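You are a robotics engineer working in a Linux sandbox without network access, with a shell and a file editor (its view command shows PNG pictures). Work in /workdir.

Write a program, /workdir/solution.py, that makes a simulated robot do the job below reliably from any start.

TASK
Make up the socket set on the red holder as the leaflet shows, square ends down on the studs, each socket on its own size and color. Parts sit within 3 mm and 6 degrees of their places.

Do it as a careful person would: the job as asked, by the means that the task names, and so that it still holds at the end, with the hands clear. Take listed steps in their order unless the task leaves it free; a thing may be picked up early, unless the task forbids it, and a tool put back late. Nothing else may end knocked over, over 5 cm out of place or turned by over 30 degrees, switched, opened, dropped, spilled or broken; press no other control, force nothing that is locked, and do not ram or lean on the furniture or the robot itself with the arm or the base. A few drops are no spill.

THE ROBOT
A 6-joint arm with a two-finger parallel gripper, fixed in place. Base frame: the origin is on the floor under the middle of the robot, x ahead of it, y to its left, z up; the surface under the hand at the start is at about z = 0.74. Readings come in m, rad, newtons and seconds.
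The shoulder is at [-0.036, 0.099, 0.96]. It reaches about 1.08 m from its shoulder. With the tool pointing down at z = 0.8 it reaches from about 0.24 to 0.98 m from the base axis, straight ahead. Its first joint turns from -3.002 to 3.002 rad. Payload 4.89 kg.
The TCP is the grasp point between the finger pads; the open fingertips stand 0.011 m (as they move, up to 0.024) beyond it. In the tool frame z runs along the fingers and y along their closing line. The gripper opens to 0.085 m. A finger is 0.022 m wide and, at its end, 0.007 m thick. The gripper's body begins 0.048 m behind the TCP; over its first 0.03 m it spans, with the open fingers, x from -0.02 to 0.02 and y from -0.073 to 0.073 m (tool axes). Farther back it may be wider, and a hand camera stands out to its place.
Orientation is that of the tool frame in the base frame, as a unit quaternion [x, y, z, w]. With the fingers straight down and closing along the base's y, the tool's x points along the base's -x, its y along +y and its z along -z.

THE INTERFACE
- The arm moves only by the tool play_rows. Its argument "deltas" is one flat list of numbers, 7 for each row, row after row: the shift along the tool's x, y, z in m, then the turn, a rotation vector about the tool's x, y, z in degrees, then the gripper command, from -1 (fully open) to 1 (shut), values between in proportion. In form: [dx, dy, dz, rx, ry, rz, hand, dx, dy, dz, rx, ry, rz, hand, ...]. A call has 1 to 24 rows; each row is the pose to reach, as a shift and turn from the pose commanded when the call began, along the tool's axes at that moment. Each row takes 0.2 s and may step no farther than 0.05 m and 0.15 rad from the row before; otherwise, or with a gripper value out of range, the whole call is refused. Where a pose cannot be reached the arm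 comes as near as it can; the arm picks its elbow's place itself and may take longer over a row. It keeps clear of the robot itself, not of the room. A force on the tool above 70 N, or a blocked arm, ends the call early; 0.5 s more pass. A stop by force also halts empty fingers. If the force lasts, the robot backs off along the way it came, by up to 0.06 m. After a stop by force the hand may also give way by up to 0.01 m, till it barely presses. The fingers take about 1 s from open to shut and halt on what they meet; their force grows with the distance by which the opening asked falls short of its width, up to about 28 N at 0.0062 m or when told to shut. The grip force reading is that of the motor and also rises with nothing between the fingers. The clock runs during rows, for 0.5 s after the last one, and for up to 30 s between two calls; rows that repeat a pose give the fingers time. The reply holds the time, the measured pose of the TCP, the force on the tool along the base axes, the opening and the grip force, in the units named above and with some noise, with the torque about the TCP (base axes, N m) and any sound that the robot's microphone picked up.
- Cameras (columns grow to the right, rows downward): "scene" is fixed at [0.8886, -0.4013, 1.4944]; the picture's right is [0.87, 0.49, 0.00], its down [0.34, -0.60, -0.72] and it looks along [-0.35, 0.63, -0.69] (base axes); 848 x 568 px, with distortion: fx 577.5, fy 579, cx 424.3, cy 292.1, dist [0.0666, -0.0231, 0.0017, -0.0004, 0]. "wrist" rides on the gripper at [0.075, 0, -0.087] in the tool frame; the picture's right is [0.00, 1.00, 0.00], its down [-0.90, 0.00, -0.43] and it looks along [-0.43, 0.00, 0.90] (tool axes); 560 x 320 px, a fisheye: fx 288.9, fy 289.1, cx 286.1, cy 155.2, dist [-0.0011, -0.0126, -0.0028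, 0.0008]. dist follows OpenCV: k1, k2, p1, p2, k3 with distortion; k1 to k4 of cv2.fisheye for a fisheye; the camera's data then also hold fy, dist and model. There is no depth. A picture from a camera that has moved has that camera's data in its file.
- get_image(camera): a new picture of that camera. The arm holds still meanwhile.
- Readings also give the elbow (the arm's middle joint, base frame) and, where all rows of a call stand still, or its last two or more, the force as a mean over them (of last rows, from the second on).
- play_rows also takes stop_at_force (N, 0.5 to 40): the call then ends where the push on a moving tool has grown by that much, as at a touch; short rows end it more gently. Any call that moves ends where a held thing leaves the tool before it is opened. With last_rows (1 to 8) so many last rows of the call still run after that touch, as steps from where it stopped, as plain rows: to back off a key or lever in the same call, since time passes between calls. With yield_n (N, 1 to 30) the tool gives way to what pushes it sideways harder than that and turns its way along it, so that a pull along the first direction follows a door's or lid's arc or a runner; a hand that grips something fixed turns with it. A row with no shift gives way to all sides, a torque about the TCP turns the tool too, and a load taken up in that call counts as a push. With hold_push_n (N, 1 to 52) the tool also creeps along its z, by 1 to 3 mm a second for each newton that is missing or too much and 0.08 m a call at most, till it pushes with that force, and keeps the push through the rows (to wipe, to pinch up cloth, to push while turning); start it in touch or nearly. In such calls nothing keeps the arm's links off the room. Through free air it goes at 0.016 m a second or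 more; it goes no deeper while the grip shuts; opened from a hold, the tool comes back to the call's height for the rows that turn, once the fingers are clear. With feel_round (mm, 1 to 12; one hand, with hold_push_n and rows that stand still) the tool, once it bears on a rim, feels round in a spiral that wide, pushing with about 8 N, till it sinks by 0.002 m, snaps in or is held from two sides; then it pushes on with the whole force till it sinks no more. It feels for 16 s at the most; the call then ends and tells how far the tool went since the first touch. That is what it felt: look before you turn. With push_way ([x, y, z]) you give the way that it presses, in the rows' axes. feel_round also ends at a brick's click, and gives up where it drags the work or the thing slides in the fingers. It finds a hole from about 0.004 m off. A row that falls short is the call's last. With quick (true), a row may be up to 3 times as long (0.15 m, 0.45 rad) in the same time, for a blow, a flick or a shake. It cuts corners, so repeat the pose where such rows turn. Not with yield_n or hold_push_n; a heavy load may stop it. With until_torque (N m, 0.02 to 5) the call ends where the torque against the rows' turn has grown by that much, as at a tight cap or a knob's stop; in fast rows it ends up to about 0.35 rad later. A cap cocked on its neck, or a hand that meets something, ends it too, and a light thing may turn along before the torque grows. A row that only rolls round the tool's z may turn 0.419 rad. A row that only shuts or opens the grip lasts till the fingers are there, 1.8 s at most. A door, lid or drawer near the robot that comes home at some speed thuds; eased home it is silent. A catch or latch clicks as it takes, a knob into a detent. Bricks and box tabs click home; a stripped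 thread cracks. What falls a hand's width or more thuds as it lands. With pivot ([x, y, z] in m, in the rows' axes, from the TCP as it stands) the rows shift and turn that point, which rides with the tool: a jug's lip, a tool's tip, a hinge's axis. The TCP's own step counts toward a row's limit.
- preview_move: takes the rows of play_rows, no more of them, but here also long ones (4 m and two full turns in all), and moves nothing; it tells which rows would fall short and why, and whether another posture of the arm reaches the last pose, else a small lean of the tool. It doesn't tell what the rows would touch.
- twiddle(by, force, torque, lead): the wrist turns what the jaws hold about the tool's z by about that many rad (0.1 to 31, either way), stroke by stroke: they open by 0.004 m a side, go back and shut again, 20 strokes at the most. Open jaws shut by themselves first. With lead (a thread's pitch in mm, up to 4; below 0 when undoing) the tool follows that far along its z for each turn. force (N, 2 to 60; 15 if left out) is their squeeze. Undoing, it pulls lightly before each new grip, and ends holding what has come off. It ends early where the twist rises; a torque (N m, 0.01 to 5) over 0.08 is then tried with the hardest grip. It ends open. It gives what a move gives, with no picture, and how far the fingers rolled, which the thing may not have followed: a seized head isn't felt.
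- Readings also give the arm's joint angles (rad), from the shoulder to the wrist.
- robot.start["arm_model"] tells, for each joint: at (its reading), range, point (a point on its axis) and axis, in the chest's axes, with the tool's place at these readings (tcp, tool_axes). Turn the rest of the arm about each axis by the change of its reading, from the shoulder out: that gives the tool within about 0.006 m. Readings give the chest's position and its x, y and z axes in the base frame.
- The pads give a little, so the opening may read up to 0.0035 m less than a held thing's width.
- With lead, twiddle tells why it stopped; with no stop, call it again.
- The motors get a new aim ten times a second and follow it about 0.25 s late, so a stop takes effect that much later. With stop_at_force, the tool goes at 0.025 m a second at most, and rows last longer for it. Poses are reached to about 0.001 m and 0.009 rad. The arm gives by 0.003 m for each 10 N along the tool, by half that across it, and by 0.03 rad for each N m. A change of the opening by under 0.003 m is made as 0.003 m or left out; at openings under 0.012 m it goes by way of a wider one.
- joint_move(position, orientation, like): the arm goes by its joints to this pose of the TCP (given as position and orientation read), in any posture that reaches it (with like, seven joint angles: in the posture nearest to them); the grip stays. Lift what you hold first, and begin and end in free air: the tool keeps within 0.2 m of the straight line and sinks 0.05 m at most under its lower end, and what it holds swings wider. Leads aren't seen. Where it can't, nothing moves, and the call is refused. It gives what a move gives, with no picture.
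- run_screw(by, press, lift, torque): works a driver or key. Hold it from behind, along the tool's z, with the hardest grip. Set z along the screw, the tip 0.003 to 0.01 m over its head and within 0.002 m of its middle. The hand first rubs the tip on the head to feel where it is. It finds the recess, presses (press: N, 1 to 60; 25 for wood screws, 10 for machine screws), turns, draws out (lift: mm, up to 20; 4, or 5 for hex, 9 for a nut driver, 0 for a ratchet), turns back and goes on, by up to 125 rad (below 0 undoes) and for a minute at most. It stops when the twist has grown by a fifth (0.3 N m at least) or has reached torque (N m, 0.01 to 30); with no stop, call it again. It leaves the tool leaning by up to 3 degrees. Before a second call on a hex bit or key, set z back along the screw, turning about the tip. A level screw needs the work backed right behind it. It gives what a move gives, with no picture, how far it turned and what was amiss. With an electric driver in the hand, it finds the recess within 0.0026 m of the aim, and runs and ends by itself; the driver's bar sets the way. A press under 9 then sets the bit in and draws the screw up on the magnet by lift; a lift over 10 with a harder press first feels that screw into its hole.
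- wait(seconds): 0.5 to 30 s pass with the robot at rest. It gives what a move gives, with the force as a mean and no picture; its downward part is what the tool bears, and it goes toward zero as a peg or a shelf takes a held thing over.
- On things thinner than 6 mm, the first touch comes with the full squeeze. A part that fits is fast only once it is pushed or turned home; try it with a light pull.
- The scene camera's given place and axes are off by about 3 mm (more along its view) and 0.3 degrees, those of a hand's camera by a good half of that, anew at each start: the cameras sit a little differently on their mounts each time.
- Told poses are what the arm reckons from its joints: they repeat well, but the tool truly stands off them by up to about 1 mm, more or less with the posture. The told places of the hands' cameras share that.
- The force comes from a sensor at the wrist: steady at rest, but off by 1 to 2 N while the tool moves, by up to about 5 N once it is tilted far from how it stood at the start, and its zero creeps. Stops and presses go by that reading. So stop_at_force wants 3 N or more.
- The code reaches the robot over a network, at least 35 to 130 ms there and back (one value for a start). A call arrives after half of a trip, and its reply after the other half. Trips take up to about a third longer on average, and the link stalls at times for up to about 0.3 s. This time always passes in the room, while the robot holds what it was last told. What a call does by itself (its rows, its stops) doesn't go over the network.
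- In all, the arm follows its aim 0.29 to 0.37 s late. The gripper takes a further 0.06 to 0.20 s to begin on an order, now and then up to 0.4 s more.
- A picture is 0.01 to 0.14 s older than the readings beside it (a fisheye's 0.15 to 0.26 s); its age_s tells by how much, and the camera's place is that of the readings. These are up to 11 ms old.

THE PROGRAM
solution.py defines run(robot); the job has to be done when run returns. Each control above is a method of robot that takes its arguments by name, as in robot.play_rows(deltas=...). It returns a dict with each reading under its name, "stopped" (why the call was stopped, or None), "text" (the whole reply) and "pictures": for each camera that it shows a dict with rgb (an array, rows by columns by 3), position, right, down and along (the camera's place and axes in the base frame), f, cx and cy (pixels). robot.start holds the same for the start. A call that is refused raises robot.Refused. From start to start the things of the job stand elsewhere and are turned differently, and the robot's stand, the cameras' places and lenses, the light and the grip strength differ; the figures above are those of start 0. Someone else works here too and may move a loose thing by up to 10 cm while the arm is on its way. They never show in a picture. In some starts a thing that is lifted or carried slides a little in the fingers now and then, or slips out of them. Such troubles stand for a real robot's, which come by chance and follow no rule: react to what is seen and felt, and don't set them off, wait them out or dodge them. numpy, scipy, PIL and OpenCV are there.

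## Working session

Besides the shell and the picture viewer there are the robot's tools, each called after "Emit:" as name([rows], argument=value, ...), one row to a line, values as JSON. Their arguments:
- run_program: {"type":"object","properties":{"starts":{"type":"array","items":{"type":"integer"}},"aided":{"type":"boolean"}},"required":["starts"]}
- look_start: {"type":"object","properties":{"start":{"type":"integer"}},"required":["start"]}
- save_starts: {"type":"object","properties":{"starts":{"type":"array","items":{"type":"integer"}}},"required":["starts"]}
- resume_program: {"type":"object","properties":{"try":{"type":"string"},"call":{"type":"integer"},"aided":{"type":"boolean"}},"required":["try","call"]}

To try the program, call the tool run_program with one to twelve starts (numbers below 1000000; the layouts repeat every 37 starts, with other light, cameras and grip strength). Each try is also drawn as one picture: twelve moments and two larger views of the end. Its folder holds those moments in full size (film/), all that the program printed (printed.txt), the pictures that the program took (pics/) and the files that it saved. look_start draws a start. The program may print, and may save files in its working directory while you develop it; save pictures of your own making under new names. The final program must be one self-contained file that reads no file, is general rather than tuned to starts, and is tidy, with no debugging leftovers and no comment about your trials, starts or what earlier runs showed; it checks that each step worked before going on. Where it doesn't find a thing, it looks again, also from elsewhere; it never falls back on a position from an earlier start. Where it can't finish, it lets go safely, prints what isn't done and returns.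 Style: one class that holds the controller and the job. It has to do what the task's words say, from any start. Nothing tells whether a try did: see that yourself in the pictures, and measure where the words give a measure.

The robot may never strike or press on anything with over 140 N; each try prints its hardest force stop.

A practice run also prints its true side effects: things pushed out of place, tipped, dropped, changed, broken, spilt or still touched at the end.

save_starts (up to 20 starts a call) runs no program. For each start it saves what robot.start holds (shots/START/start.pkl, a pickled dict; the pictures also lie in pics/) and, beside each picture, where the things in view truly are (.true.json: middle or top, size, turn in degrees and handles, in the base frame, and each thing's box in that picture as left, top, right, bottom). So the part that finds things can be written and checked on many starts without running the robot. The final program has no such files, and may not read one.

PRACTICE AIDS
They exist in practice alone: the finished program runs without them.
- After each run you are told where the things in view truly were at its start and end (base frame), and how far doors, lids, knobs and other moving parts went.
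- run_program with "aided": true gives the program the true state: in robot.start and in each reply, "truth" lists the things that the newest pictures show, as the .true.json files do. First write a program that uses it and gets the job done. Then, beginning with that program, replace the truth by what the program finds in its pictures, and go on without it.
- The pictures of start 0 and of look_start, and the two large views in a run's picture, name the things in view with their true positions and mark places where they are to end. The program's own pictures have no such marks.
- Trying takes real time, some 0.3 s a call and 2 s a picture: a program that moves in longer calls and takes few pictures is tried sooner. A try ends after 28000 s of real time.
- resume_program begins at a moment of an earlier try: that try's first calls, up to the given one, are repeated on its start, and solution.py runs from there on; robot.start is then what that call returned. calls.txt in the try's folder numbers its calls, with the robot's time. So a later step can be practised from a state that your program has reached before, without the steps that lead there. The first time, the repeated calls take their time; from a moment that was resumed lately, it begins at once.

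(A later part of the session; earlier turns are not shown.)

View /workdir/v/a.png

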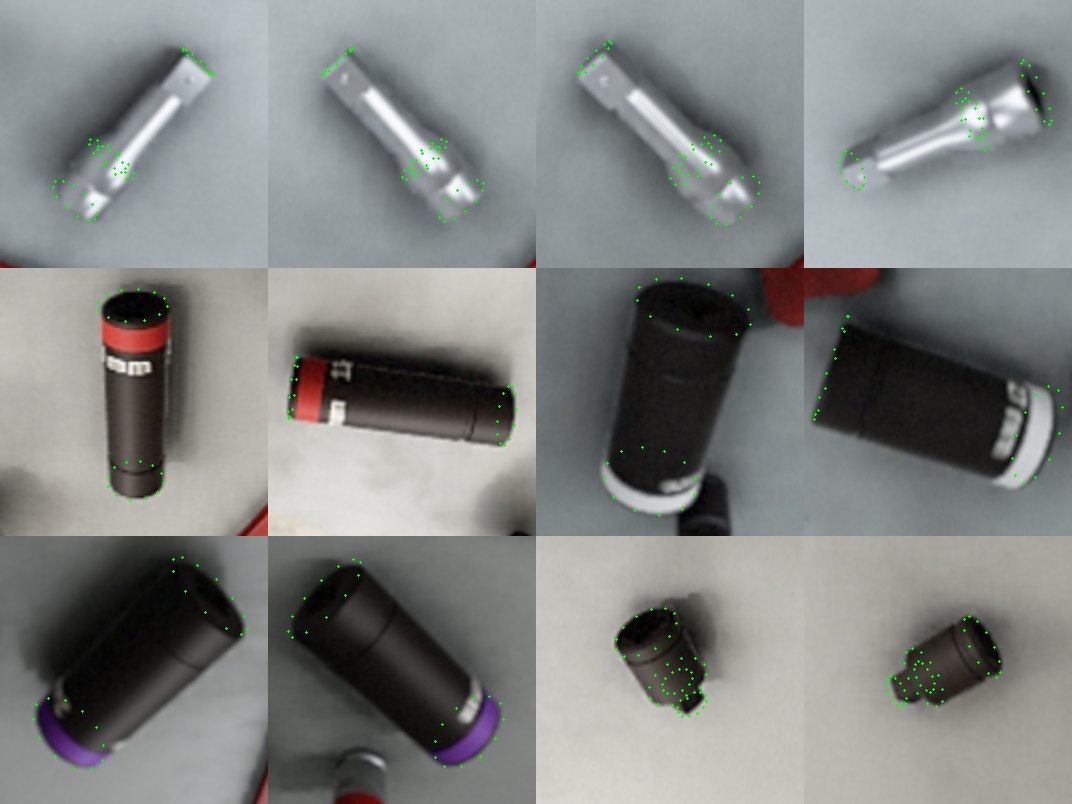

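```bash
cd /workdir; ls; wc -l src/*.py; cat src/00_head.py src/10_body.py src/15_cues.py
```

```text
__pycache__
ba.pkl
ba.py
ba2.py
ba3.py
build.py
core.py
data.py
dev.py
devjob.py
ed.py
geo.py
lg.sh
m1.py
m2.py
m3.py
mont.py
ortho.py
pics
runs
shots
side.py
solution.py
src
src_old1
src_old2
start0
t_ad.py
t_col.py
t_crop.py
t_dbg.py
t_far.py
t_fit.py
t_holder.py
t_log.py
t_look.py
t_over.py
t_plan.py
t_r.py
t_r2.py
t_seated.py
t_show.py
t_survey.py
t_win.py
t_x.py
v
  178 src/00_head.py
  135 src/10_body.py
  240 src/15_cues.py
  240 src/20_motion.py
   66 src/30_views.py
  206 src/40_holder.py
   90 src/45_score.py
  136 src/50_parts.py
  260 src/70_handle.py
   89 src/80_job.py
 1640 total
"""Makes up the socket set on the red holder, in the order that the leaflet gives.

Lengths are in metres and angles in radians. A tool pose is (x, y, z, yaw, tilt, roll): yaw is
the way the hand camera looks, tilt leans the fingers that way and roll slopes their closing line.
A part's pose is its foot (the middle of its square end) and its turn (its axes as matrix columns,
z away from the square end, x along a flat of the square and along the ratchet's handle).
"""
from types import SimpleNamespace as Record

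import cv2
import numpy as np
from scipy.optimize import least_squares
from scipy.spatial.transform import Rotation

MM = 0.001
DEG = np.pi / 180
UP = np.array([0.0, 0.0, 1.0])
RISE = np.array([0.0, 0.0, 1.0, 0.0, 0.0, 0.0])

# The robot.
FULL_OPENING = 0.0852
CAMERA_AT = np.array([0.075, 0.0, -0.087])
CAMERA_LEAN = 25.4 * DEG
TABLE = 0.74
CARRY_HEIGHT = TABLE + 0.046
PICK_GAP, RELEASE_GAP = 5 * MM, 2.5 * MM
LEAST_ROOM, AMPLE_ROOM = 2 * MM, 13 * MM
STEEPEST = 62 * DEG

# Likenesses of a part: below GONE it is not there, UNSEEN tells nothing, above PRESENT it seems to be
# there and above SURE there is no need to look elsewhere.
GONE, UNSEEN, PRESENT, SURE = 0.38, 0.45, 0.6, 0.72

# The holder, in its own axes: x towards the large sizes, y towards the deep row, z from the table.
PLATE = np.array([185, 100, 10.5]) * MM
STUD_X = np.array([-152.0, -114.1, -74.8, -33.8, 9.4, 55.55, 105.55, 157.95]) * MM
DISC_RADII = np.array([13.7, 14.2, 15.2, 16.0, 17.2, 19.1, 21.2, 13.7]) * MM
DEEP_ROW, SHORT_ROW = 64 * MM, -8 * MM
SEAT, STUD_TOP = 12 * MM, 25.5 * MM
BOSS = np.array([-110, -72, 22.5]) * MM
CRADLE = np.array([88, -72, 39]) * MM
NUMERALS = np.array([(x, row + y * MM, PLATE[2]) for row in (DEEP_ROW, SHORT_ROW) for x, y in zip(
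    np.array([-151.41, -113.75, -75.14, -33.39, 8.78, 55.6, 104.93]) * MM,
    (-29.15, -29.03, -28.58, -29.02, -29.3, -29.15, -28.64))])

# The sockets, from the smallest to the largest.
COLOURS = ("red", "orange", "yellow", "green", "blue", "purple", "white")
HUES = (2, 20, 47, 130, 228, 271, None)
RADII = np.array([11.2, 11.8, 12.6, 13.6, 14.8, 16.6, 18.6]) * MM
BORES = np.array([13, 15, 17, 19, 21, 24, 27]) * MM
BAND = np.array([10.5, 2.0]) * MM

# The ratchet in its own axes: the handle's sections (from, to, radius) and height, half the head's
# outline with its lower and upper face, the lever (x, z, radius), the point of balance, and the
# height of its foot while it lies on its rest.
HANDLE = np.array([(42, 120, 6.1), (134, 226, 9.2)]) * MM
HANDLE_HEIGHT = 24.6 * MM
HEAD = np.array([(-20.3, 0), (-18.8, 7.8), (-14.4, 14.4), (-7.8, 18.8), (0, 20.3), (5.6, 19.5), (14.6, 16.6),
                 (23.5, 13.7), (32.5, 10.8), (41.5, 7.9)]) * MM
HEAD_FACES = np.array([15.5, 31.75]) * MM
LEVER = np.array([22.5, 35.3, 5.6]) * MM
BALANCE = 82 * MM
ON_REST = 5.4 * MM

# The leaflet: its lean, and its dark red pictures as (left, right, bottom, top) on the board.
LEAFLET_LEAN = 30 * DEG
LEAFLET_SIZE = (0.43, 0.30)
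LEAFLET_PANELS = np.array([(62, 200, 27, 103), (-75, 30, 38, 85), (-192, -118, 170, 197)]) * MM


def unit(vectors):
    return vectors / (np.linalg.norm(vectors, axis=-1, keepdims=True) + 1e-12)


def wrap(angle, period=2 * np.pi):
    return (angle + period / 2) % period - period / 2


def heading(angle):
    """Level unit vectors for angles about the upright."""
    return np.stack([np.cos(angle), np.sin(angle), np.zeros(np.shape(angle))], -1)


def bearing_of(vectors):
    return np.arctan2(vectors[..., 1], vectors[..., 0])


def spun(angle):
    """The matrices of turns about the upright."""
    return np.stack([heading(angle), heading(angle + np.pi / 2), UP + 0 * heading(angle)], -1)


def turned(rotation_vectors):
    return Rotation.from_rotvec(rotation_vectors).as_matrix()


def least_turn(start, goal):
    """The matrix of the smallest turn that takes one direction to another."""
    normal = np.cross(start, goal)
    return turned(unit(normal) * np.arctan2(np.linalg.norm(normal), start @ goal))


def to_world(frame, points):
    """Points given in a frame (x, y, z, yaw), in base axes."""
    return np.asarray(points) @ spun(frame[3]).T + frame[:3]


def tool_axes(angles):
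    """The tool's axes as matrix columns, for one (yaw, tilt, roll) or many."""
    yaw, tilt, roll = np.moveaxis(np.asarray(angles, float), -1, 0)
    ahead, left = heading(yaw), heading(yaw + np.pi / 2)
    side = left * np.cos(roll)[..., None] + UP * np.sin(roll)[..., None]
    up, cos, sin = np.cross(ahead, side), np.cos(tilt)[..., None], np.sin(tilt)[..., None]
    return np.stack([-ahead * cos - up * sin, side, ahead * sin - up * cos], -1)


def tool_angles(axes):
    return np.array([bearing_of(axes[:, 1]) - np.pi / 2, np.arctan2(-axes[2, 0], -axes[2, 2]),
                     np.arcsin(np.clip(axes[2, 1], -1, 1))])


def way_out(poses):
    """The change of pose that draws open fingers up and off what is between them, for each metre."""
    poses = np.asarray(poses)
    up = np.cross(heading(poses[..., 3]), tool_axes(poses[..., 3:])[..., 1])
    return np.concatenate([up, 0 * up], -1)


def lattice(xs, ys, z=0.0):
    """Points on a level grid, rows along y and columns along x."""
    x, y = np.meshgrid(xs, ys)
    return np.stack([x, y, np.full(x.shape, z)], -1)


def span(half, step):
    """Evenly spaced values from -half to half, zero among them."""
    count = int(round(half / step))
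    return np.arange(-count, count + 1) * step


def project(view, points):
    """The pixels at which a view shows points."""
    local = (np.asarray(points) - view.position) @ view.axes.T
    x, y, z, k = local[..., 0], local[..., 1], local[..., 2], view.dist
    if view.fisheye:
        off = np.hypot(x, y) + 1e-12
        angle = np.minimum(np.arctan2(off, z), 1.4)
        a2 = angle * angle
        scale = angle * (1 + a2 * (k[0] + a2 * (k[1] + a2 * (k[2] + a2 * k[3])))) / off
        u, v = x * scale, y * scale
    else:
        x, y = x / np.maximum(z, 1e-3), y / np.maximum(z, 1e-3)
        r2 = np.minimum(x * x + y * y, 1.5)
        scale = 1 + r2 * (k[0] + r2 * (k[1] + r2 * k[4]))
        u = x * scale + 2 * k[2] * np.clip(x * y, -1, 1) + k[3] * (r2 + 2 * np.minimum(x * x, 1))
        v = y * scale + 2 * k[3] * np.clip(x * y, -1, 1) + k[2] * (r2 + 2 * np.minimum(y * y, 1))
    return np.stack([view.focal[0] * u + view.centre[0], view.focal[1] * v + view.centre[1]], -1)


def sample(image, pixels):
    """An image's values at pixels, zero beyond its border."""
    flat = np.asarray(pixels, np.float32).reshape(-1, 2)
    padded = np.zeros((-(-len(flat) // 1024) * 1024, 2), np.float32)
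    padded[:len(flat)] = flat
    values = cv2.remap(image, padded.reshape(-1, 1024, 2), None, cv2.INTER_LINEAR)
    return values.reshape((-1,) + image.shape[2:])[:len(flat)].reshape(pixels.shape[:-1] + image.shape[2:])


def correlation(a, b, weight):
    """The weighted correlation of a and b along their last axis."""
    total = weight.sum(-1, keepdims=True) + 1e-9
    a = a - (a * weight).sum(-1, keepdims=True) / total
    b = b - (b * weight).sum(-1, keepdims=True) / total
    return (a * b * weight).sum(-1) / np.sqrt((a * a * weight).sum(-1) * (b * b * weight).sum(-1) + 1e-9)


def brightest(colours):
    return np.maximum(np.maximum(colours[..., 0], colours[..., 1]), colours[..., 2])


def fingertip(opening):
    """How far the fingertips stand beyond the TCP."""
    return np.sqrt(0.0575 ** 2 - (opening / 2 - 0.0057) ** 2) - 0.033


def finger_links(opening):
    """The links of both fingers, each as (half its width, its outline in the tool's y and z)."""
    y, z = opening / 2 / MM, fingertip(opening) / MM
    links = [(11, [(y, z - 37.5), (y, z), (y + 7.5, z), (y + 7.5, z - 37.5)]),
             (11, [(y + 7.5, z - 10), (y + 14, z - 14), (y + 14, z - 37.5)]),
             (13.5, [(y + 14, z - 32), (y + 31.5, z - 46), (y + 31.5, z - 57), (y + 1, z - 46)]),
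             (13.5, [(y + 31.5, z - 52), (68, -68), (66, -92), (y + 17, z - 52)]),
             (20, [(y + 12, z - 39), (y + 1, z - 41), (7, -78), (21, -82)])]
    return [(half * MM, np.array(outline) * MM * (side, 1)) for half, outline in links for side in (-1, 1)]


def hand_balls(opening):
    """Points on the fingers and balls round the rest of the hand, as (x, y, z, radius) in tool axes."""
    balls = [(0, 0, -0.108, 0.041), (0, 0, -0.15, 0.046), (0.085, 0, -0.1, 0.026), (0.055, 0, -0.125, 0.02),
             (-0.047, 0, -0.09, 0.024), (-0.047, 0, -0.117, 0.024)]
    for half, outline in finger_links(opening):
        for start, end in zip(outline[:-1], outline[1:]):
            steps = np.linspace(0, 1, 2 + int(np.linalg.norm(end - start) / 0.009))
            balls += [(x, *(start + (end - start) * s), 0) for s in steps for x in np.linspace(-half, half, 4)]
    return np.array(balls)


def new_part(name, kind, size, profile, hold, seat):
    """A part: its round sections (bottom, top, radius), where it is held and where it belongs.

    hold is (the height of the grip's middle, how far the fingertips pass it, the width there).
    """
    profile = np.array(profile) * MM
    height = profile[-1, 1]
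    part = Record(name=name, kind=kind, size=size, black=kind in ("deep", "adapter"), profile=profile,
                  radius=profile[:, 2].max(), height=height, length=height, middle=UP * height / 2,
                  grip_height=hold[0] * MM, grip_depth=hold[1] * MM, width=hold[2] * MM, seat=np.array(seat),
                  foot=None, turn=np.eye(3), seated=False, last_place=None, searches=0, misses=0, set_down=False,
                  score=1.0, ruled_out=[])
    if kind == "ratchet":
        part.length = HANDLE[-1, 1] - HEAD[0, 0]
        part.middle = np.array([HANDLE[-1, 1] - part.length / 2, 0, HANDLE_HEIGHT])
    return part


def make_parts():
    """The set's parts, step by step of the leaflet."""
    def sockets(kind, height, hold, row):
        return [new_part(f"{COLOURS[size]} {kind} socket", kind, size, [(0, height, radius)],
                         (*hold, 2 * radius), (STUD_X[size], row, SEAT)) for size, radius in enumerate(RADII / MM)]

    return [sockets("deep", 78, (58, 18), DEEP_ROW), sockets("short", 38, (27, 11), SHORT_ROW)[::-1],
            [new_part("adapter", "adapter", None, [(0, 25, 11.5), (25, 38, 6)], (16, 8, 23),
                      (STUD_X[7], SHORT_ROW, SEAT)),
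             new_part("extension", "extension", None, [(0, 24, 11.5), (24, 76, 7.5)], (50, 13, 14),
                      (STUD_X[7], DEEP_ROW, SEAT))],
            [new_part("ratchet", "ratchet", None, [(0, 15.5, 7), (15.5, 34, 20.3)], (HANDLE_HEIGHT / MM, 14, 16),
                      (*BOSS[:2], PLATE[2]))]]


def imagined(part, foot, turn):
    """A copy of a part in another pose."""
    return Record(**{**vars(part), "foot": foot, "turn": turn})


def middle_of(part):
    return part.foot + part.turn @ part.middle


def is_upright(part):
    return part.turn[2, 2] > np.cos(4 * DEG)


def poses_along(part, middles, ways, roll=0.0):
    """The feet and turns of a part whose length runs some ways through some middles."""
    left = heading(bearing_of(ways) + np.pi / 2)
    if part.kind == "ratchet":
        left = left * np.cos(roll) + np.cross(ways, left) * np.sin(roll)
        turns = np.stack([ways, left, np.cross(ways, left)], -1)
    else:
        turns = np.stack([np.cross(left, ways), left, ways], -1)
    return middles - turns @ part.middle, turns


def rods(part):
    """A part's solid as cylinders (middle, axis, half length, radius) in base axes."""
    along, axis = part.turn[:, 0], part.turn[:, 2]
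    solid = [(part.foot + axis * (low + high) / 2, axis, (high - low) / 2, radius)
             for low, high, radius in part.profile]
    if part.kind == "ratchet":
        solid += [(part.foot + axis * HANDLE_HEIGHT + along * (near + far) / 2, along, (far - near) / 2, radius)
                  for near, far, radius in ((0.015, HANDLE[0, 0], 0.012), (HANDLE[0, 0], HANDLE[1, 0], 0.008), HANDLE[1])]
    return solid


def heights_of(part):
    """The heights of a part's lowest and highest point."""
    heights = np.vstack([rod_corners(rod) for rod in rods(part)])[:, 2]
    return heights.min(), heights.max()


def rod_corners(rod):
    """Points round both ends of a cylinder."""
    middle, axis, half, radius = rod
    across, angles = unit(np.cross(axis, (0.3, 0.5, 0.1))), np.arange(12)[:, None] * np.pi / 6
    circle = radius * (across * np.cos(angles) + np.cross(axis, across) * np.sin(angles))
    return middle + np.vstack([circle + axis * half, circle - axis * half])


def rod_distance(points, rod):
    middle, axis, half, radius = rod
    offset = points - middle
    along = offset @ axis
    across = np.sqrt(np.maximum((offset * offset).sum(-1) - along * along, 0)) - radius
    along = np.abs(along) - half
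    return np.hypot(np.maximum(along, 0), np.maximum(across, 0)) + np.minimum(np.maximum(along, across), 0)


def box_distance(points, box):
    middle, axes, half = box
    beyond = np.abs((points - middle) @ axes) - half
    return np.linalg.norm(np.maximum(beyond, 0), axis=-1) + np.minimum(beyond.max(-1), 0)


def leaflet_axes(frame):
    """The board's axes as matrix columns: to the right, up the board and out of its face."""
    right, back = heading(frame[3]), heading(frame[3] + np.pi / 2)
    slant = back * np.sin(LEAFLET_LEAN) + UP * np.cos(LEAFLET_LEAN)
    return np.stack([right, slant, np.cross(right, slant)], -1)


class Trouble(Exception):
    """A step did not work out."""


def darkness(tones):
    return np.clip((0.22 - brightest(tones)) / 0.1, 0, 1)


def metal_match(tones):
    return np.clip((tones.min(-1) / (brightest(tones) + 1e-3) - 0.15) / 0.25, 0, 1) * (1 - darkness(tones))


def plain_metal(tones):
    return np.clip((tones.min(-1) / (brightest(tones) + 1e-3) - 0.45) / 0.25, 0, 1) * (1 - darkness(tones))


def colour_match(tones, size):
    """How much tones look like the band of a size."""
    hue, saturation, value = np.moveaxis(cv2.cvtColor(
        np.float32(tones).reshape(1, -1, 3), cv2.COLOR_RGB2HSV).reshape(tones.shape), -1, 0)
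    if HUES[size] is None:
        return np.clip((0.3 - saturation) / 0.12, 0, 1) * np.clip((value - 0.25) / 0.2, 0, 1)
    slack = (7, 7, 12, 30, 16, 16)[size]
    return (np.clip(2 - np.abs(wrap(hue - HUES[size], 360)) / slack, 0, 1)
            * np.clip((saturation - 0.25) / 0.3, 0, 1) * np.clip((value - 0.08) / 0.08, 0, 1))


def sighted(view, points):
    """The pixels of points, whether nothing known hides them, and the pixels to a metre there."""
    pixels, offset = project(view, points), points - view.position
    distance = np.sqrt(np.einsum("...i,...i", offset, offset))
    return pixels, np.float32(sample(view.depth, pixels) > distance), view.focal[0] / distance


def edge_cue(view, lines, within, slack, dark):
    """How sharply a view changes across lines of points that go round other points: (strength, weight).

    With dark, only a change from dark inside to light outside counts.
    """
    pixels, seen, scale = sighted(view, lines)
    run, middle = np.diff(pixels, axis=1), (pixels[:, 1:] + pixels[:, :-1]) / 2
    length = np.hypot(run[..., 0], run[..., 1]) + 1e-6
    step = run[..., ::-1] * (-1, 1) * (np.maximum(slack * scale[:, 1:], 1.1) / length)[..., None]
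    step *= np.sign((step * (middle - project(view, within))).sum(-1, keepdims=True))
    inner, outer = sample(view.tones, middle - step), sample(view.tones, middle + step)
    weight = np.minimum(length, 8) * seen[:, 1:] * seen[:, :-1]
    change = np.maximum(brightest(outer) - brightest(inner), 0) if dark else brightest(np.abs(outer - inner))
    contrast, soft = change / (brightest(np.maximum(inner, outer)) + 0.15), 0.6 if dark else 0.15
    return np.array([(contrast / (contrast + soft) * (1 + soft) * weight).sum(1), weight.sum(1)])


def area_cue(view, points, measure, size):
    """How well a view's tones at groups of points suit a measure: (strength, weight)."""
    pixels, seen, scale = sighted(view, points)
    weight = seen * scale * size
    return np.array([(measure(sample(view.tones, pixels)) * weight).mean(1), weight.mean(1)])


def cylinder_sight(view, bases, axes):
    """How a camera sees cylinders about many axes.

    wall gives points by height, radius and angle from the side facing the camera; rim gives the
    angle of the outline for a radius; cap gives the outline of an end that faces up or down the axis.
    """
    bases, axes = bases[:, None], axes[:, None]
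    level = ((view.position - bases) * axes).sum(-1)
    toward = view.position - bases - level[..., None] * axes
    off_axis = np.linalg.norm(toward, axis=-1) + 1e-9
    toward = toward / off_axis[..., None]
    sideways = np.cross(axes, toward)

    def wall(height, radius=0.0, angle=0.0):
        height, angle = np.broadcast_arrays(height + 0 * level, angle + 0 * level)
        return bases + axes * height[..., None] + radius * (
            toward * np.cos(angle)[..., None] + sideways * np.sin(angle)[..., None])

    def rim(radius):
        return np.arccos(np.minimum(radius / off_axis, 0.99))

    def cap(height, radius, way):
        arc = np.linspace(-1, 1, 8)
        return wall(height, radius, np.where((level - height) * way > 0, np.pi + arc * (np.pi - rim(radius)),
                                             arc * rim(radius)))

    return Record(wall=wall, rim=rim, cap=cap, steepness=lambda height: np.arctan2(level - height, off_axis))


def side_cues(view, sight, sections, slack, dark):
    """The cues of the two long sides of a row of cylinders, as far as a wider one is not right behind them."""
    cues = {"left": 0, "right": 0}
    for low, high, radius in sections:
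        backed = np.sqrt(sections[:, 2].max() ** 2 - radius ** 2) * np.abs(np.tan(sight.steepness(low)[:, 0]))
        heights = np.linspace(low + 0.002, high - 0.001, 3 + int((high - low) / 0.014))
        for name, side in (("left", 1), ("right", -1)):
            cues[name] += edge_cue(view, sight.wall(heights, radius, side * sight.rim(radius)),
                                   sight.wall((low + high) / 2), slack, dark) * np.maximum(1 - backed / (high - low), 0)
    return cues


def round_cues(part, feet, turns, view, slack):
    """What a view shows of a socket, the adapter or the extension at many poses."""
    sight = cylinder_sight(view, feet, turns[..., 2])
    cues = side_cues(view, sight, part.profile, slack, part.black)
    top = part.profile[0 if part.kind == "adapter" else -1]
    cues["ends"] = sum(edge_cue(view, sight.cap(height - way * 0.0005, radius - 0.0003, way),
                                sight.wall(height - way * 0.01), slack, part.black)
                       for height, radius, way in ((0, part.profile[0, 2], -1), (*top[1:], 1)))
    low, high, radius = part.profile[np.diff(part.profile[:, :2]).argmax()]
    rim, slant = sight.rim(radius), np.cos(sight.steepness(part.height / 2))
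    heights = low + np.repeat([0.15, 0.4, 0.65], 3) * (min(high, part.height - 0.005) - low)
    cues["body"] = area_cue(view, sight.wall(heights, radius, np.tile([-0.5, 0, 0.5], 3) * rim),
                            darkness if part.black else metal_match, (slant + 0.2 * part.black) / 40)
    if part.size is not None:
        arc, bore = np.linspace(-1, 1, 8) * rim, BORES[part.size] / 2
        facing = np.clip(np.sin(sight.steepness(part.height)) - 0.3, 0, 1)
        cues["band"] = area_cue(view, sight.wall(part.height - BAND.mean(), radius, 0.7 * arc),
                                lambda tones: colour_match(tones, part.size), slant ** 2 / 15)
        cues["band edge"] = edge_cue(view, sight.wall(part.height - BAND[0], radius, 0.85 * arc),
                                     sight.wall(0), slack, False) * slant[:, 0]
        cues["bore"] = area_cue(view, sight.wall(part.height, 0.6 * bore, np.arange(6) * np.pi / 3),
                                darkness, facing / 13)
        if not part.black:
            cues["bore edge"] = edge_cue(view, sight.wall(part.height, 1.1 * bore, np.linspace(0, 2 * np.pi, 13)),
                                         sight.wall(part.height), slack, True) * facing[:, 0] * 2
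    return cues


def ratchet_cues(feet, turns, view, slack):
    """What a view shows of the ratchet at many poses."""
    sight = cylinder_sight(view, feet + turns[..., 2] * HANDLE_HEIGHT, turns[..., 0])
    cues = side_cues(view, sight, HANDLE, slack, False)
    cues["end"] = edge_cue(view, sight.cap(*HANDLE[-1, 1:], 1), sight.wall(HANDLE[-1, 1] - 0.02), slack, False)
    camera = np.einsum("ni,nij->nj", view.position - feet, turns)

    def placed(xy, z):
        local = np.concatenate([xy + 0 * z[..., None], z[..., None] + 0 * xy[:, :1]], -1)
        return feet[:, None] + local @ turns.transpose(0, 2, 1)

    above = camera[:, 2:] > HEAD_FACES.mean()
    near, far = np.where(above, *HEAD_FACES[::-1]), np.where(above, *HEAD_FACES)
    for name, outline in (("head left", HEAD), ("head right", HEAD * (1, -1))):
        cues[name] = 0
        for arc in (outline[:3], outline[2:6], outline[5:]):
            outward = unit(np.cross(np.r_[arc[-1] - arc[0], 0], UP))[:2]
            outward *= np.sign(outward @ arc[1])
            facing = (camera[:, :2] - arc[1]) @ outward > 0
            for face, weight in ((near, 1), (far, facing)):
                cues[name] += edge_cue(view, placed(arc, face), placed(np.zeros((1, 2)), face), slack, False) * weight
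    cues["body"] = area_cue(view, np.hstack([
        sight.wall(np.linspace(0.05, 0.22, 12), 0.007, np.tile([-0.4, 0.4], 6)),
        placed(np.array([(-0.01, 0), (0, 0.01), (0, -0.01), (0.008, 0)]), near)]), plain_metal, 1 / 20)
    circle = heading(np.linspace(0.5, 2 * np.pi - 0.5, 11))[:, :2] * LEVER[2] + (LEVER[0], 0)
    face = np.full((len(feet), 1), LEVER[1])
    cues["lever"] = edge_cue(view, placed(circle, face), placed(np.array([(LEVER[0], 0)]), face), slack,
                             True) * np.clip(unit(camera)[:, 2] * 2 - 0.6, 0, 1)
    return cues


def likeness(part, feet, turns, views, slack=0.0015):
    """How well a part at each of many poses explains views, from 0 to 1; slack is the leeway for its edges."""
    feet = np.reshape(feet, (-1, 3))
    turns, totals = np.broadcast_to(turns, (len(feet), 3, 3)), {"left": np.zeros((2, len(feet)))}
    for view in views:
        offset = feet + turns @ part.middle - view.position
        distance = np.linalg.norm(offset, axis=1)
        shown = np.flatnonzero((offset @ view.axes[2] > 0.45 * distance) & (distance < 0.6))
        for first in range(0, len(shown), 1000):
            some = shown[first:first + 1000]
            cues = (ratchet_cues(feet[some], turns[some], view, slack) if part.kind == "ratchet"
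                    else round_cues(part, feet[some], turns[some], view, slack))
            for name, cue in cues.items():
                totals.setdefault(name, np.zeros((2, len(feet))))[:, some] += cue
    terms = np.array([(strength + 6 * UNSEEN) / (weight + 6) for strength, weight in totals.values()])
    likeness.terms = dict(zip(totals, terms))
    return np.exp(np.average(np.log(0.04 + terms), 0, [2.5 if name == ("body" if part.kind == "ratchet" else "band") else 1
                                                       for name in totals])) - 0.04


def polish(part, views, shifts, turns=(), reach=0.005):
    """A copy of a part in the best pose near its own, shifted along and turned about given directions."""
    shifts, turns = np.reshape(shifts, (-1, 3)), np.reshape(turns, (-1, 3))
    count = len(shifts) + len(turns)
    trials = np.random.default_rng(0).normal(size=(12 * count ** 2 + 8, count))
    trials = np.vstack([np.zeros(count), trials, -trials])
    arms = np.full((len(turns), 1), part.length / 2.5)
    if part.kind == "ratchet":
        arms[np.abs(turns @ part.turn[:, 0]) > 0.9] = 0.02
    middle, turn, spread = middle_of(part), part.turn, reach * 0.7
    while spread > 0.00025:
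        moves, twists = trials[:, :len(shifts)] @ shifts * spread, trials[:, len(shifts):] @ (turns / arms) * spread
        tried = turned(twists) @ turn
        scores = likeness(part, middle + moves - tried @ part.middle, tried, views, max(spread * 0.8, 0.0009))
        best = np.argsort(-scores)[:max(len(trials) // 12, 3)]
        middle, turn = middle + moves[best].mean(0), turned(twists[best].mean(0)) @ turn
        spread *= 0.6 if count < 3 else 0.75
    found = imagined(part, middle - turn @ part.middle, turn)
    found.score = likeness(part, found.foot, turn, views)[0]
    return found


def hunch(part, middles, ways, views):
    """A quick and rough likeness of a part whose length runs some ways through some middles."""
    total, weights = np.zeros((2, len(middles)))
    for view in views:
        light = cv2.GaussianBlur(np.log(view.tones.mean(-1) + 0.1), (0, 0), 1)
        busy = np.hypot(cv2.Sobel(light, cv2.CV_32F, 1, 0), cv2.Sobel(light, cv2.CV_32F, 0, 1))
        layer = darkness(view.tones) if part.black else np.minimum(2 * busy, 1) * (0.2 + 0.8 * metal_match(view.tones))
        layer = cv2.GaussianBlur(np.float32(layer), (0, 0), 3)
        layers = [(layer, along) for along in np.linspace(-0.35, 0.35, 3 + int(part.length / 0.08)) * part.length]
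        if part.size is not None and HUES[part.size] is not None:
            band = cv2.GaussianBlur(np.float32(colour_match(view.tones, part.size)), (0, 0), 1)
            layers.append((cv2.dilate(band, np.ones((25, 25))), part.length / 2 - BAND.mean()))
        shown = np.flatnonzero(np.linalg.norm(middles - view.position, axis=1) < 0.55)
        for layer, along in layers if len(shown) else ():
            pixels, seen, scale = sighted(view, middles[shown] + ways[shown] * along)
            weight = seen * (scale / 1450) ** 2
            total[shown] += weight * np.log(0.05 + sample(layer, pixels))
            weights[shown] += weight
    return (total - 1) / (weights + 0.4)


def read_yaw(part, views):
    """The yaw of an upright socket's square: a deep one's by its two labels, a short one's by its hexagon."""
    angles, yaws = np.arange(360) * DEG, np.arange(180) * DEG
    fit = 0
    for view in views:
        if part.kind == "deep":
            points = part.foot + heading(angles)[:, None] * part.radius + UP * (
                part.height - np.linspace(0.013, 0.0205, 6))[:, None]
            pixels, seen, _ = sighted(view, points)
            ink = sample(view.tones, pixels).min(-1).max(-1)
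            facing = heading(angles) @ unit((view.position - part.foot) * (1, 1, 0))
            weight = seen.min(-1) * np.clip((facing - 0.3) / 0.3, 0, 1)
            ink = np.minimum(ink / (np.percentile(ink[facing > 0.4], 70) + 0.02), 1)
            pattern = np.clip(0.5 + (0.0135 - np.abs(wrap(angles - yaws[:, None], np.pi)) * part.radius) / 0.002, 0, 1)
            fit = fit - ((ink - 0.15 - 0.7 * pattern) ** 2 * weight).sum(-1)
        else:
            radii = np.linspace(0.99, 1.12, 4) * BORES[part.size] / 2
            pixels, seen, _ = sighted(view, part.foot + UP * part.height + heading(angles)[:, None] * radii[:, None])
            ink = np.log(brightest(sample(view.tones, pixels)) + 0.15).mean(-1)
            fit = fit - correlation(ink, np.cos(6 * (angles - yaws[:, None])), seen.min(-1))
    return yaws[fit.argmax()]
```

```bash
cd /workdir; cat src/20_motion.py src/30_views.py
```

```text
class SocketSet:
    """The controller and the job."""

    def __init__(self, robot):
        self.robot = robot
        self.reply = robot.start
        self.shoulder = np.add(robot.start["chest position"], robot.start["arm_model"]["point"][0])
        self.opening = FULL_OPENING
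        self.mount = np.zeros(6)
        self.steps = make_parts()
        self.parts = sum(self.steps, [])
        self.holder = self.leaflet = self.rest = self.table = self.held = None
        self.take_measured_pose()

    # ---- The arm ----

    def measured(self):
        """The tool's position and axes as last read."""
        return np.array(self.reply["position"]), Rotation.from_quat(self.reply["orientation"]).as_matrix()

    def measured_pose(self):
        position, axes = self.measured()
        return np.r_[position, tool_angles(axes)]

    def take_measured_pose(self):
        self.commanded = self.measured()
        self.pose = self.unwound(self.measured_pose())

    def unwound(self, pose):
        """The same pose with its yaw in the turn that the last joint can reach."""
        bearing = self.posture(pose).bearing
        return np.r_[pose[:3], bearing + wrap(pose[3] - bearing), pose[4:]]

    def posture(self, poses, spare=1.0):
        """Whether the arm reaches poses with some room to spare, and the balls round its wrist and forearm there."""
        axes = tool_axes(poses[..., 3:])
        wrist = poses[..., :3] - 0.242 * axes[..., 2]
        offset = wrist - self.shoulder
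        level = np.hypot(offset[..., 0], offset[..., 1])
        bearing = bearing_of(offset) - np.arcsin(0.134 / np.maximum(level, 0.134))
        side = heading(bearing + np.pi / 2)
        link = np.cross(side, axes[..., 2])
        bent, link = np.linalg.norm(link, axis=-1), unit(link)
        roll = np.arctan2((np.cross(link, axes[..., 0]) * axes[..., 2]).sum(-1), (link * axes[..., 0]).sum(-1))
        middle = wrist + 0.1 * link
        first = middle - 0.127 * side
        out = first - self.shoulder - 0.007 * side
        stretch = np.linalg.norm(out, axis=-1)
        cos = np.clip((stretch ** 2 + 0.392 ** 2 - 0.425 ** 2) / (2 * 0.392 * stretch), -1, 1)[..., None]
        forearm = np.cross(unit(out), side) * np.sqrt(1 - cos ** 2) - unit(out) * cos
        centres = [wrist + axes[..., 2] * 0.045, wrist, wrist - axes[..., 2] * 0.03, wrist + link * 0.05, middle,
                   middle + link * 0.03, middle - side * 0.06, first - side * 0.03]
        centres = np.stack(centres + [first + forearm * length for length in (0, 0.06, 0.12, 0.18)], -2)
        reached = ((stretch < 0.814 - 0.009 * spare) & (np.minimum(stretch, level) > 0.23 + 0.02 * spare)
                   & (bent > 0.4 + 0.1 * spare) & (np.abs(roll) < 3.0 - 0.13 * spare))
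        return Record(reached=reached, bearing=bearing, stretch=stretch,
                      balls=np.concatenate([centres, np.full(centres.shape[:-1] + (1,), 0.05)], -1))

    def play(self, poses, pressing=False, **options):
        """Plays poses as rows. Afterwards the commanded pose is brought back in line with the readings."""
        position, axes = self.commanded
        deltas = []
        for pose in poses:
            turn = Rotation.from_matrix(axes.T @ tool_axes(pose[3:])).as_rotvec(degrees=True)
            deltas += [*(pose[:3] - position) @ axes, *turn, 1 - 2 * self.opening / FULL_OPENING]
        self.reply = self.robot.play_rows(deltas=[float(value) for value in deltas], **options)
        self.pose = np.array(poses[-1])
        self.commanded = self.pose[:3], tool_axes(self.pose[3:])
        position, axes = self.measured()
        shift = np.linalg.norm(position - self.commanded[0])
        turn = Rotation.from_matrix(axes.T @ self.commanded[1]).magnitude()
        if self.reply["stopped"] or not pressing and (shift > 0.9 * MM or turn > 0.6 * DEG):
            self.take_measured_pose()
        if self.held and self.reply["gripper_width"] < self.held.width - 0.005:
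            part, place, self.held = self.held.part, middle_of(self.carried()), None
            self.lose(part, place)
            raise Trouble(f"the {part.name} slipped out of the fingers")
        return self.reply["stopped"]

    def glide(self, *goals, speed=0.22):
        """Moves through free air along straight lines, easing into and out of each."""
        calls, start = [[]], self.pose
        for goal in goals:
            change = goal - start
            length = max(np.linalg.norm(change[:3]) / (0.2 * speed), np.abs(change[3:]).sum() / 0.13)
            if length > 0.002:
                count = int(length) + 3
                pace = np.minimum(np.minimum(np.arange(1, count + 1), np.arange(count, 0, -1)), 3) / 3
                pace = pace if pace.sum() >= length else np.ones(count)
                rows = [start + change * share for share in np.cumsum(pace) / pace.sum()]
                if len(calls[-1]) + len(rows) > 22 and calls[-1]:
                    calls.append([])
                calls[-1] += rows
            start = goal
        calls[-1] += [goals[-1]] * 2
        for rows in calls:
            for first in range(0, len(rows), 24):
                if self.play(rows[first:first + 24]):
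                    raise Trouble(f"a move was stopped: {self.reply['stopped']}")
        if np.linalg.norm(self.measured()[0] - goals[-1][:3]) > 0.01:
            raise Trouble("the arm fell short of a pose")

    def creep(self, goal, force=None):
        """Moves slowly where the hand or its load may touch something. Tells whether it got through."""
        change = goal - self.pose
        count = int(min(max(np.linalg.norm(change[:3]) / 0.004, np.abs(change[3:]).sum() / (2 * DEG)), 20)) + 1
        rows = [self.pose + change * share for share in np.arange(1, count + 1) / count] + [goal] * 3
        return not self.play(rows, pressing=True, **({"stop_at_force": force} if force else {}))

    def set_fingers(self, opening):
        self.opening = opening
        self.play([self.pose] * 2, pressing=True)

    # ---- Keeping clear ----

    def placed(self, without=()):
        """The parts whose place is known."""
        return [part for part in self.parts if part.foot is not None and not any(part is other for other in without)]

    def leaflet_boxes(self):
        """The leaflet's board and its prop, each as (middle, axes, half sizes)."""
        axes, (width, slant) = leaflet_axes(self.leaflet), LEAFLET_SIZE
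        return [(self.leaflet[:3] + axes @ (0, slant / 2, -0.015), axes, (width / 2 + 0.006, slant / 2 + 0.008, 0.02)),
                (to_world(self.leaflet, (0, 0.13, 0.04)), spun(self.leaflet[3]), (0.17, 0.07, 0.04))]

    def solids(self, without=()):
        """What stands on the table, as cylinders and boxes."""
        cylinders = [rod for part in self.placed(without) for rod in rods(part)]
        boxes = [] if self.leaflet is None else self.leaflet_boxes()
        if self.rest is not None:
            boxes.append((to_world(self.rest, (0.127, 0, 0.005)), spun(self.rest[3]), (0.079, 0.018, 0.005)))
            boxes += [(to_world(self.rest, (x, 0, 0.013)), spun(self.rest[3]), (0.008, 0.018, 0.013))
                      for x in (0.057, 0.199)]
        if self.holder is not None:
            axes = spun(self.holder[3])
            boxes.append((to_world(self.holder, (0, 0, 0)), axes, PLATE))
            boxes.append((to_world(self.holder, (*CRADLE[:2], 0)), axes, (0.008, 0.016, CRADLE[2])))
            cylinders.append((to_world(self.holder, (*BOSS[:2], 0)), UP, BOSS[2], 0.015))
            cylinders += [(to_world(self.holder, (x, y, 0)), UP, STUD_TOP, 0.008)
                          for x in STUD_X for y in (DEEP_ROW, SHORT_ROW)]
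        return cylinders, boxes

    def gaps(self, points, without=(), within=0.06):
        """The distance from points to the nearest solid on the table, counted up to a limit."""
        flat = points.reshape(-1, 3)
        gap = np.full(len(flat), float(within))
        cylinders, boxes = self.solids(without)
        for solid, distance, top, size in (
                [(rod, rod_distance, abs(rod[1][2]) * rod[2] + np.hypot(*rod[1][:2]) * rod[3], np.hypot(*rod[2:]))
                 for rod in cylinders]
                + [(box, box_distance, np.abs(box[1][2]) @ box[2], np.linalg.norm(box[2])) for box in boxes]):
            near = np.flatnonzero((flat[:, 2] < solid[0][2] + top + within)
                                  & (np.abs(flat[:, 0] - solid[0][0]) < size + within)
                                  & (np.abs(flat[:, 1] - solid[0][1]) < size + within))
            gap[near] = np.minimum(gap[near], distance(flat[near], solid))
        return gap.reshape(points.shape[:-1])

    def clearance(self, poses, opening=None, without=(), load=None, spare=1.0):
        """The room that hand, wrist and load have at each pose; -1 where the arm does not reach."""
        poses = np.asarray(poses, float)
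        arm = self.posture(poses, spare)
        room = np.full(poses.shape[:-1], -1.0)
        near = poses[arm.reached]
        hand = hand_balls(self.opening if opening is None else opening)
        hand = hand if load is None else np.vstack([hand, load])
        points = near[:, None, :3] + hand[:, :3] @ tool_axes(near[:, 3:]).transpose(0, 2, 1)
        wrist = arm.balls[arm.reached]
        room[arm.reached] = np.minimum.reduce([
            (self.gaps(points[:, :6], without, 0.09) - hand[:6, 3]).min(-1, initial=1) - 0.004,
            (self.gaps(points[:, 6:], without, 0.04) - hand[6:, 3]).min(-1, initial=1),
            (self.gaps(wrist[..., :3], without, 0.1) - wrist[..., 3]).min(-1, initial=1) - 0.008,
            (points[..., 2] - hand[:, 3]).min(-1, initial=1) - TABLE + 0.002,
            (wrist[..., 2] - wrist[..., 3]).min(-1, initial=1) - TABLE - 0.008])
        return room

    def on_table(self, points, margin=0.0):
        """Whether points lie over the stretch of table on which things were seen to stand."""
        return np.array([cv2.pointPolygonTest(self.table, (float(point[0]), float(point[1])), True) > margin
                         for point in points])

    def line_clearance(self, start, goal, **more):
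        change = goal - start
        count = int(max(np.linalg.norm(change[:3]) / 0.015, np.abs(change[3:]).max() / (8 * DEG))) + 2
        return self.clearance(start + change * np.linspace(0, 1, count)[:, None], spare=0, **more)

    def carried(self):
        """The held part where it is now."""
        position, axes = self.measured()
        return imagined(self.held.part, position + axes @ self.held.foot, axes @ self.held.turn)

    def load_balls(self):
        """Balls round the held part, in tool axes."""
        return np.array([(*middle + axis * along, radius)
                         for middle, axis, half, radius in rods(imagined(self.held.part, self.held.foot, self.held.turn))
                         for along in np.linspace(-1, 1, 2 + int(half / 0.004)) * max(half - radius / 4, 0)])

    def inward(self, pose):
        """The change of pose that draws the tool towards the shoulder, for each metre."""
        return unit(np.r_[self.shoulder[:2] - pose[:2], 0, 0, 0, 0])

    def drawn_in(self, pose):
        """A pose drawn towards the shoulder just so far that the arm reaches it."""
        poses = pose + self.inward(pose) * np.arange(0, 0.2, 0.004)[:, None]
        return poses[self.posture(poses, spare=0.2).reached.argmax()]

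    def ways(self, start, goal):
        """Ways from one pose to another as lists of poses, the low and short ones first."""
        aside = np.r_[heading(bearing_of(goal - start) + np.pi / 2), 0, 0, 0]
        ways = []
        for rise in (0, 0.015, 0.03, 0.045, 0.06, 0.08, 0.1, 0.15, 0.2, 0.26):
            first, last = (np.r_[pose[:2], max(start[2], goal[2]) + rise, pose[3:]] for pose in (start, goal))
            ways.append((rise, [first, last]))
            for share in (0.3, 0.5, 0.7) if self.held and rise < 0.05 else ():
                for swerve in (-0.09, -0.06, -0.03, 0.03, 0.06, 0.09):
                    via = first + (last - first) * share + aside * swerve
                    if self.on_table(via[None])[0]:
                        ways.append((rise + abs(swerve) / 4, [first, via, last]))
            for pull in (0.05, 0.1, 0.17, 0.25):
                inner = [pose + pull * self.inward(pose) for pose in (first, last)]
                ways += [(rise + pull + 0.03, [first, *inner, last]), (rise + pull + 0.04, inner)]
        return [way for _, way in sorted(ways, key=lambda option: option[0])]

    def clear_above(self, pose, **more):
        """The lowest pose at or straight above a given one that has ample room, or else the most."""
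        poses = pose + RISE * np.arange(0, 0.17, 0.01)[:, None]
        return poses[np.minimum(self.clearance(poses, spare=0.2, **more), AMPLE_ROOM).argmax()]

    def travel(self, goal):
        """Goes to a pose by the lowest way that is clear. Where room is short at either end, it goes straight up or down."""
        more = {"load": self.load_balls()} if self.held else {}
        goal = self.unwound(np.asarray(goal, float))
        start, end = self.clear_above(self.drawn_in(self.pose), **more), self.clear_above(goal, **more)
        need = np.clip(self.clearance([start, end], spare=0, **more).min(), 0.003, AMPLE_ROOM) - 0.001
        for way in [[]] + self.ways(start, end):
            way = [start, *way, end]
            if all(self.line_clearance(first, last, **more).min() >= need for first, last in zip(way[:-1], way[1:])):
                return self.glide(*way, goal, speed=0.14 if self.held else 0.22)
        raise Trouble("there is no clear way for the arm")

    # ---- Pictures ----

    def look(self, camera="wrist"):
        return self.view_of(self.robot.get_image(camera=camera)["pictures"][camera], camera == "wrist")

    def view_of(self, picture, on_hand):
        """A picture with its camera and a mask of what neither the robot nor the lens's rim hides."""
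        rgb = np.asarray(picture["rgb"], np.float32)
        view = Record(rgb=rgb, grey=rgb.mean(-1), fisheye=picture.get("model") == "fisheye", on_hand=on_hand,
                      focal=(picture["f"], picture.get("fy", picture["f"])), centre=(picture["cx"], picture["cy"]),
                      dist=picture.get("dist", np.zeros(5)), told=(np.array(picture["position"], float), np.array(
                          [picture["right"], picture["down"], picture["along"]], float)))
        self.place_camera(view, self.mount if on_hand else np.zeros(6))
        position, axes = self.measured()
        free = np.zeros(view.grey.shape, np.uint8)
        free[2:-2, 2:-2] = 1
        if on_hand:
            rows, columns = np.indices(free.shape)
            free[np.hypot(columns - view.centre[0], rows - view.centre[1]) > 1.04 * view.focal[0]] = 0
            for half, outline in finger_links(self.reply["gripper_width"]):
                corners = position + np.array([(x, *yz) for x in (-half, half) for yz in outline]) @ axes.T
                hull = cv2.convexHull(np.round(project(view, corners)).astype(np.int32))
                cv2.fillConvexPoly(free, hull, 0)
                cv2.polylines(free, [hull], True, 0, 7)
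        else:
            wrist, elbow = self.posture(self.measured_pose()).balls[:, :3], np.array(self.reply["elbow"])
            shares = np.linspace(0, 1, 12)[:, None]
            for point in np.vstack([wrist, position - axes[:, 2] * (0.02 + 0.2 * shares),
                                    elbow + (wrist[8] - elbow) * shares]):
                radius = 0.08 * view.focal[0] / max((point - view.position) @ view.axes[2], 0.1)
                cv2.circle(free, tuple(int(value) for value in project(view, point)), int(radius), 0, -1)
        view.free = free.astype(np.float32)
        return view

    @staticmethod
    def place_camera(view, mount):
        """Sets a view's camera off its told place by a shift and a turn in its own axes."""
        position, axes = view.told
        view.position = position + mount[:3] @ axes
        view.axes = turned(mount[3:]).T @ axes

    @staticmethod
    def viewpoints(target, yaw, tilt, distance):
        """Tool poses from which the hand camera looks straight at a point."""
        angles = np.column_stack([yaw.ravel(), tilt.ravel(), np.zeros(yaw.size)])
        sight = tool_axes(angles + (0, CAMERA_LEAN, 0))[..., 2]
        return np.hstack([target - sight * distance.reshape(-1, 1) - tool_axes(angles) @ CAMERA_AT, angles])

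    def look_at(self, target, yaw, distance, tilt=12 * DEG, part=None, unlike=(), floor=0.1):
        """Takes a picture of a point from a clear place as near as may be to the one asked for."""
        turn, lean, farther = np.meshgrid(span(180, 10)[1:] * DEG, np.array([-12, 0, 12, 24]) * DEG,
                                          (0, 0.02, 0.045, 0.08, 0.13))
        poses = self.viewpoints(target, yaw + turn, tilt + lean, distance + farther)
        cost = (np.abs(turn) / (40 * DEG) + np.abs(lean) / (15 * DEG) + farther / 0.03).ravel()
        for other in unlike:
            cost += np.maximum(80 * DEG - np.abs(wrap(poses[:, 3] - other)), 0) / (8 * DEG)
        cameras = poses[:, :3] + tool_axes(poses[:, 3:]) @ CAMERA_AT
        sight = target + (cameras - target)[:, None] * np.linspace(0.12, 1, 25)[:, None]
        cost += 6 * np.clip(1 - self.gaps(sight, [part], 0.02).min(-1) / 0.015, 0, 2)
        usable = np.flatnonzero(self.posture(poses).reached & (poses[:, 2] > TABLE + floor))
        for index in usable[np.argsort(cost[usable])][:120]:
            if self.clearance(poses[index:index + 1])[0] > 0.015:
                self.travel(poses[index])
                return self.look()
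        raise Trouble("there is no place to look from")
```

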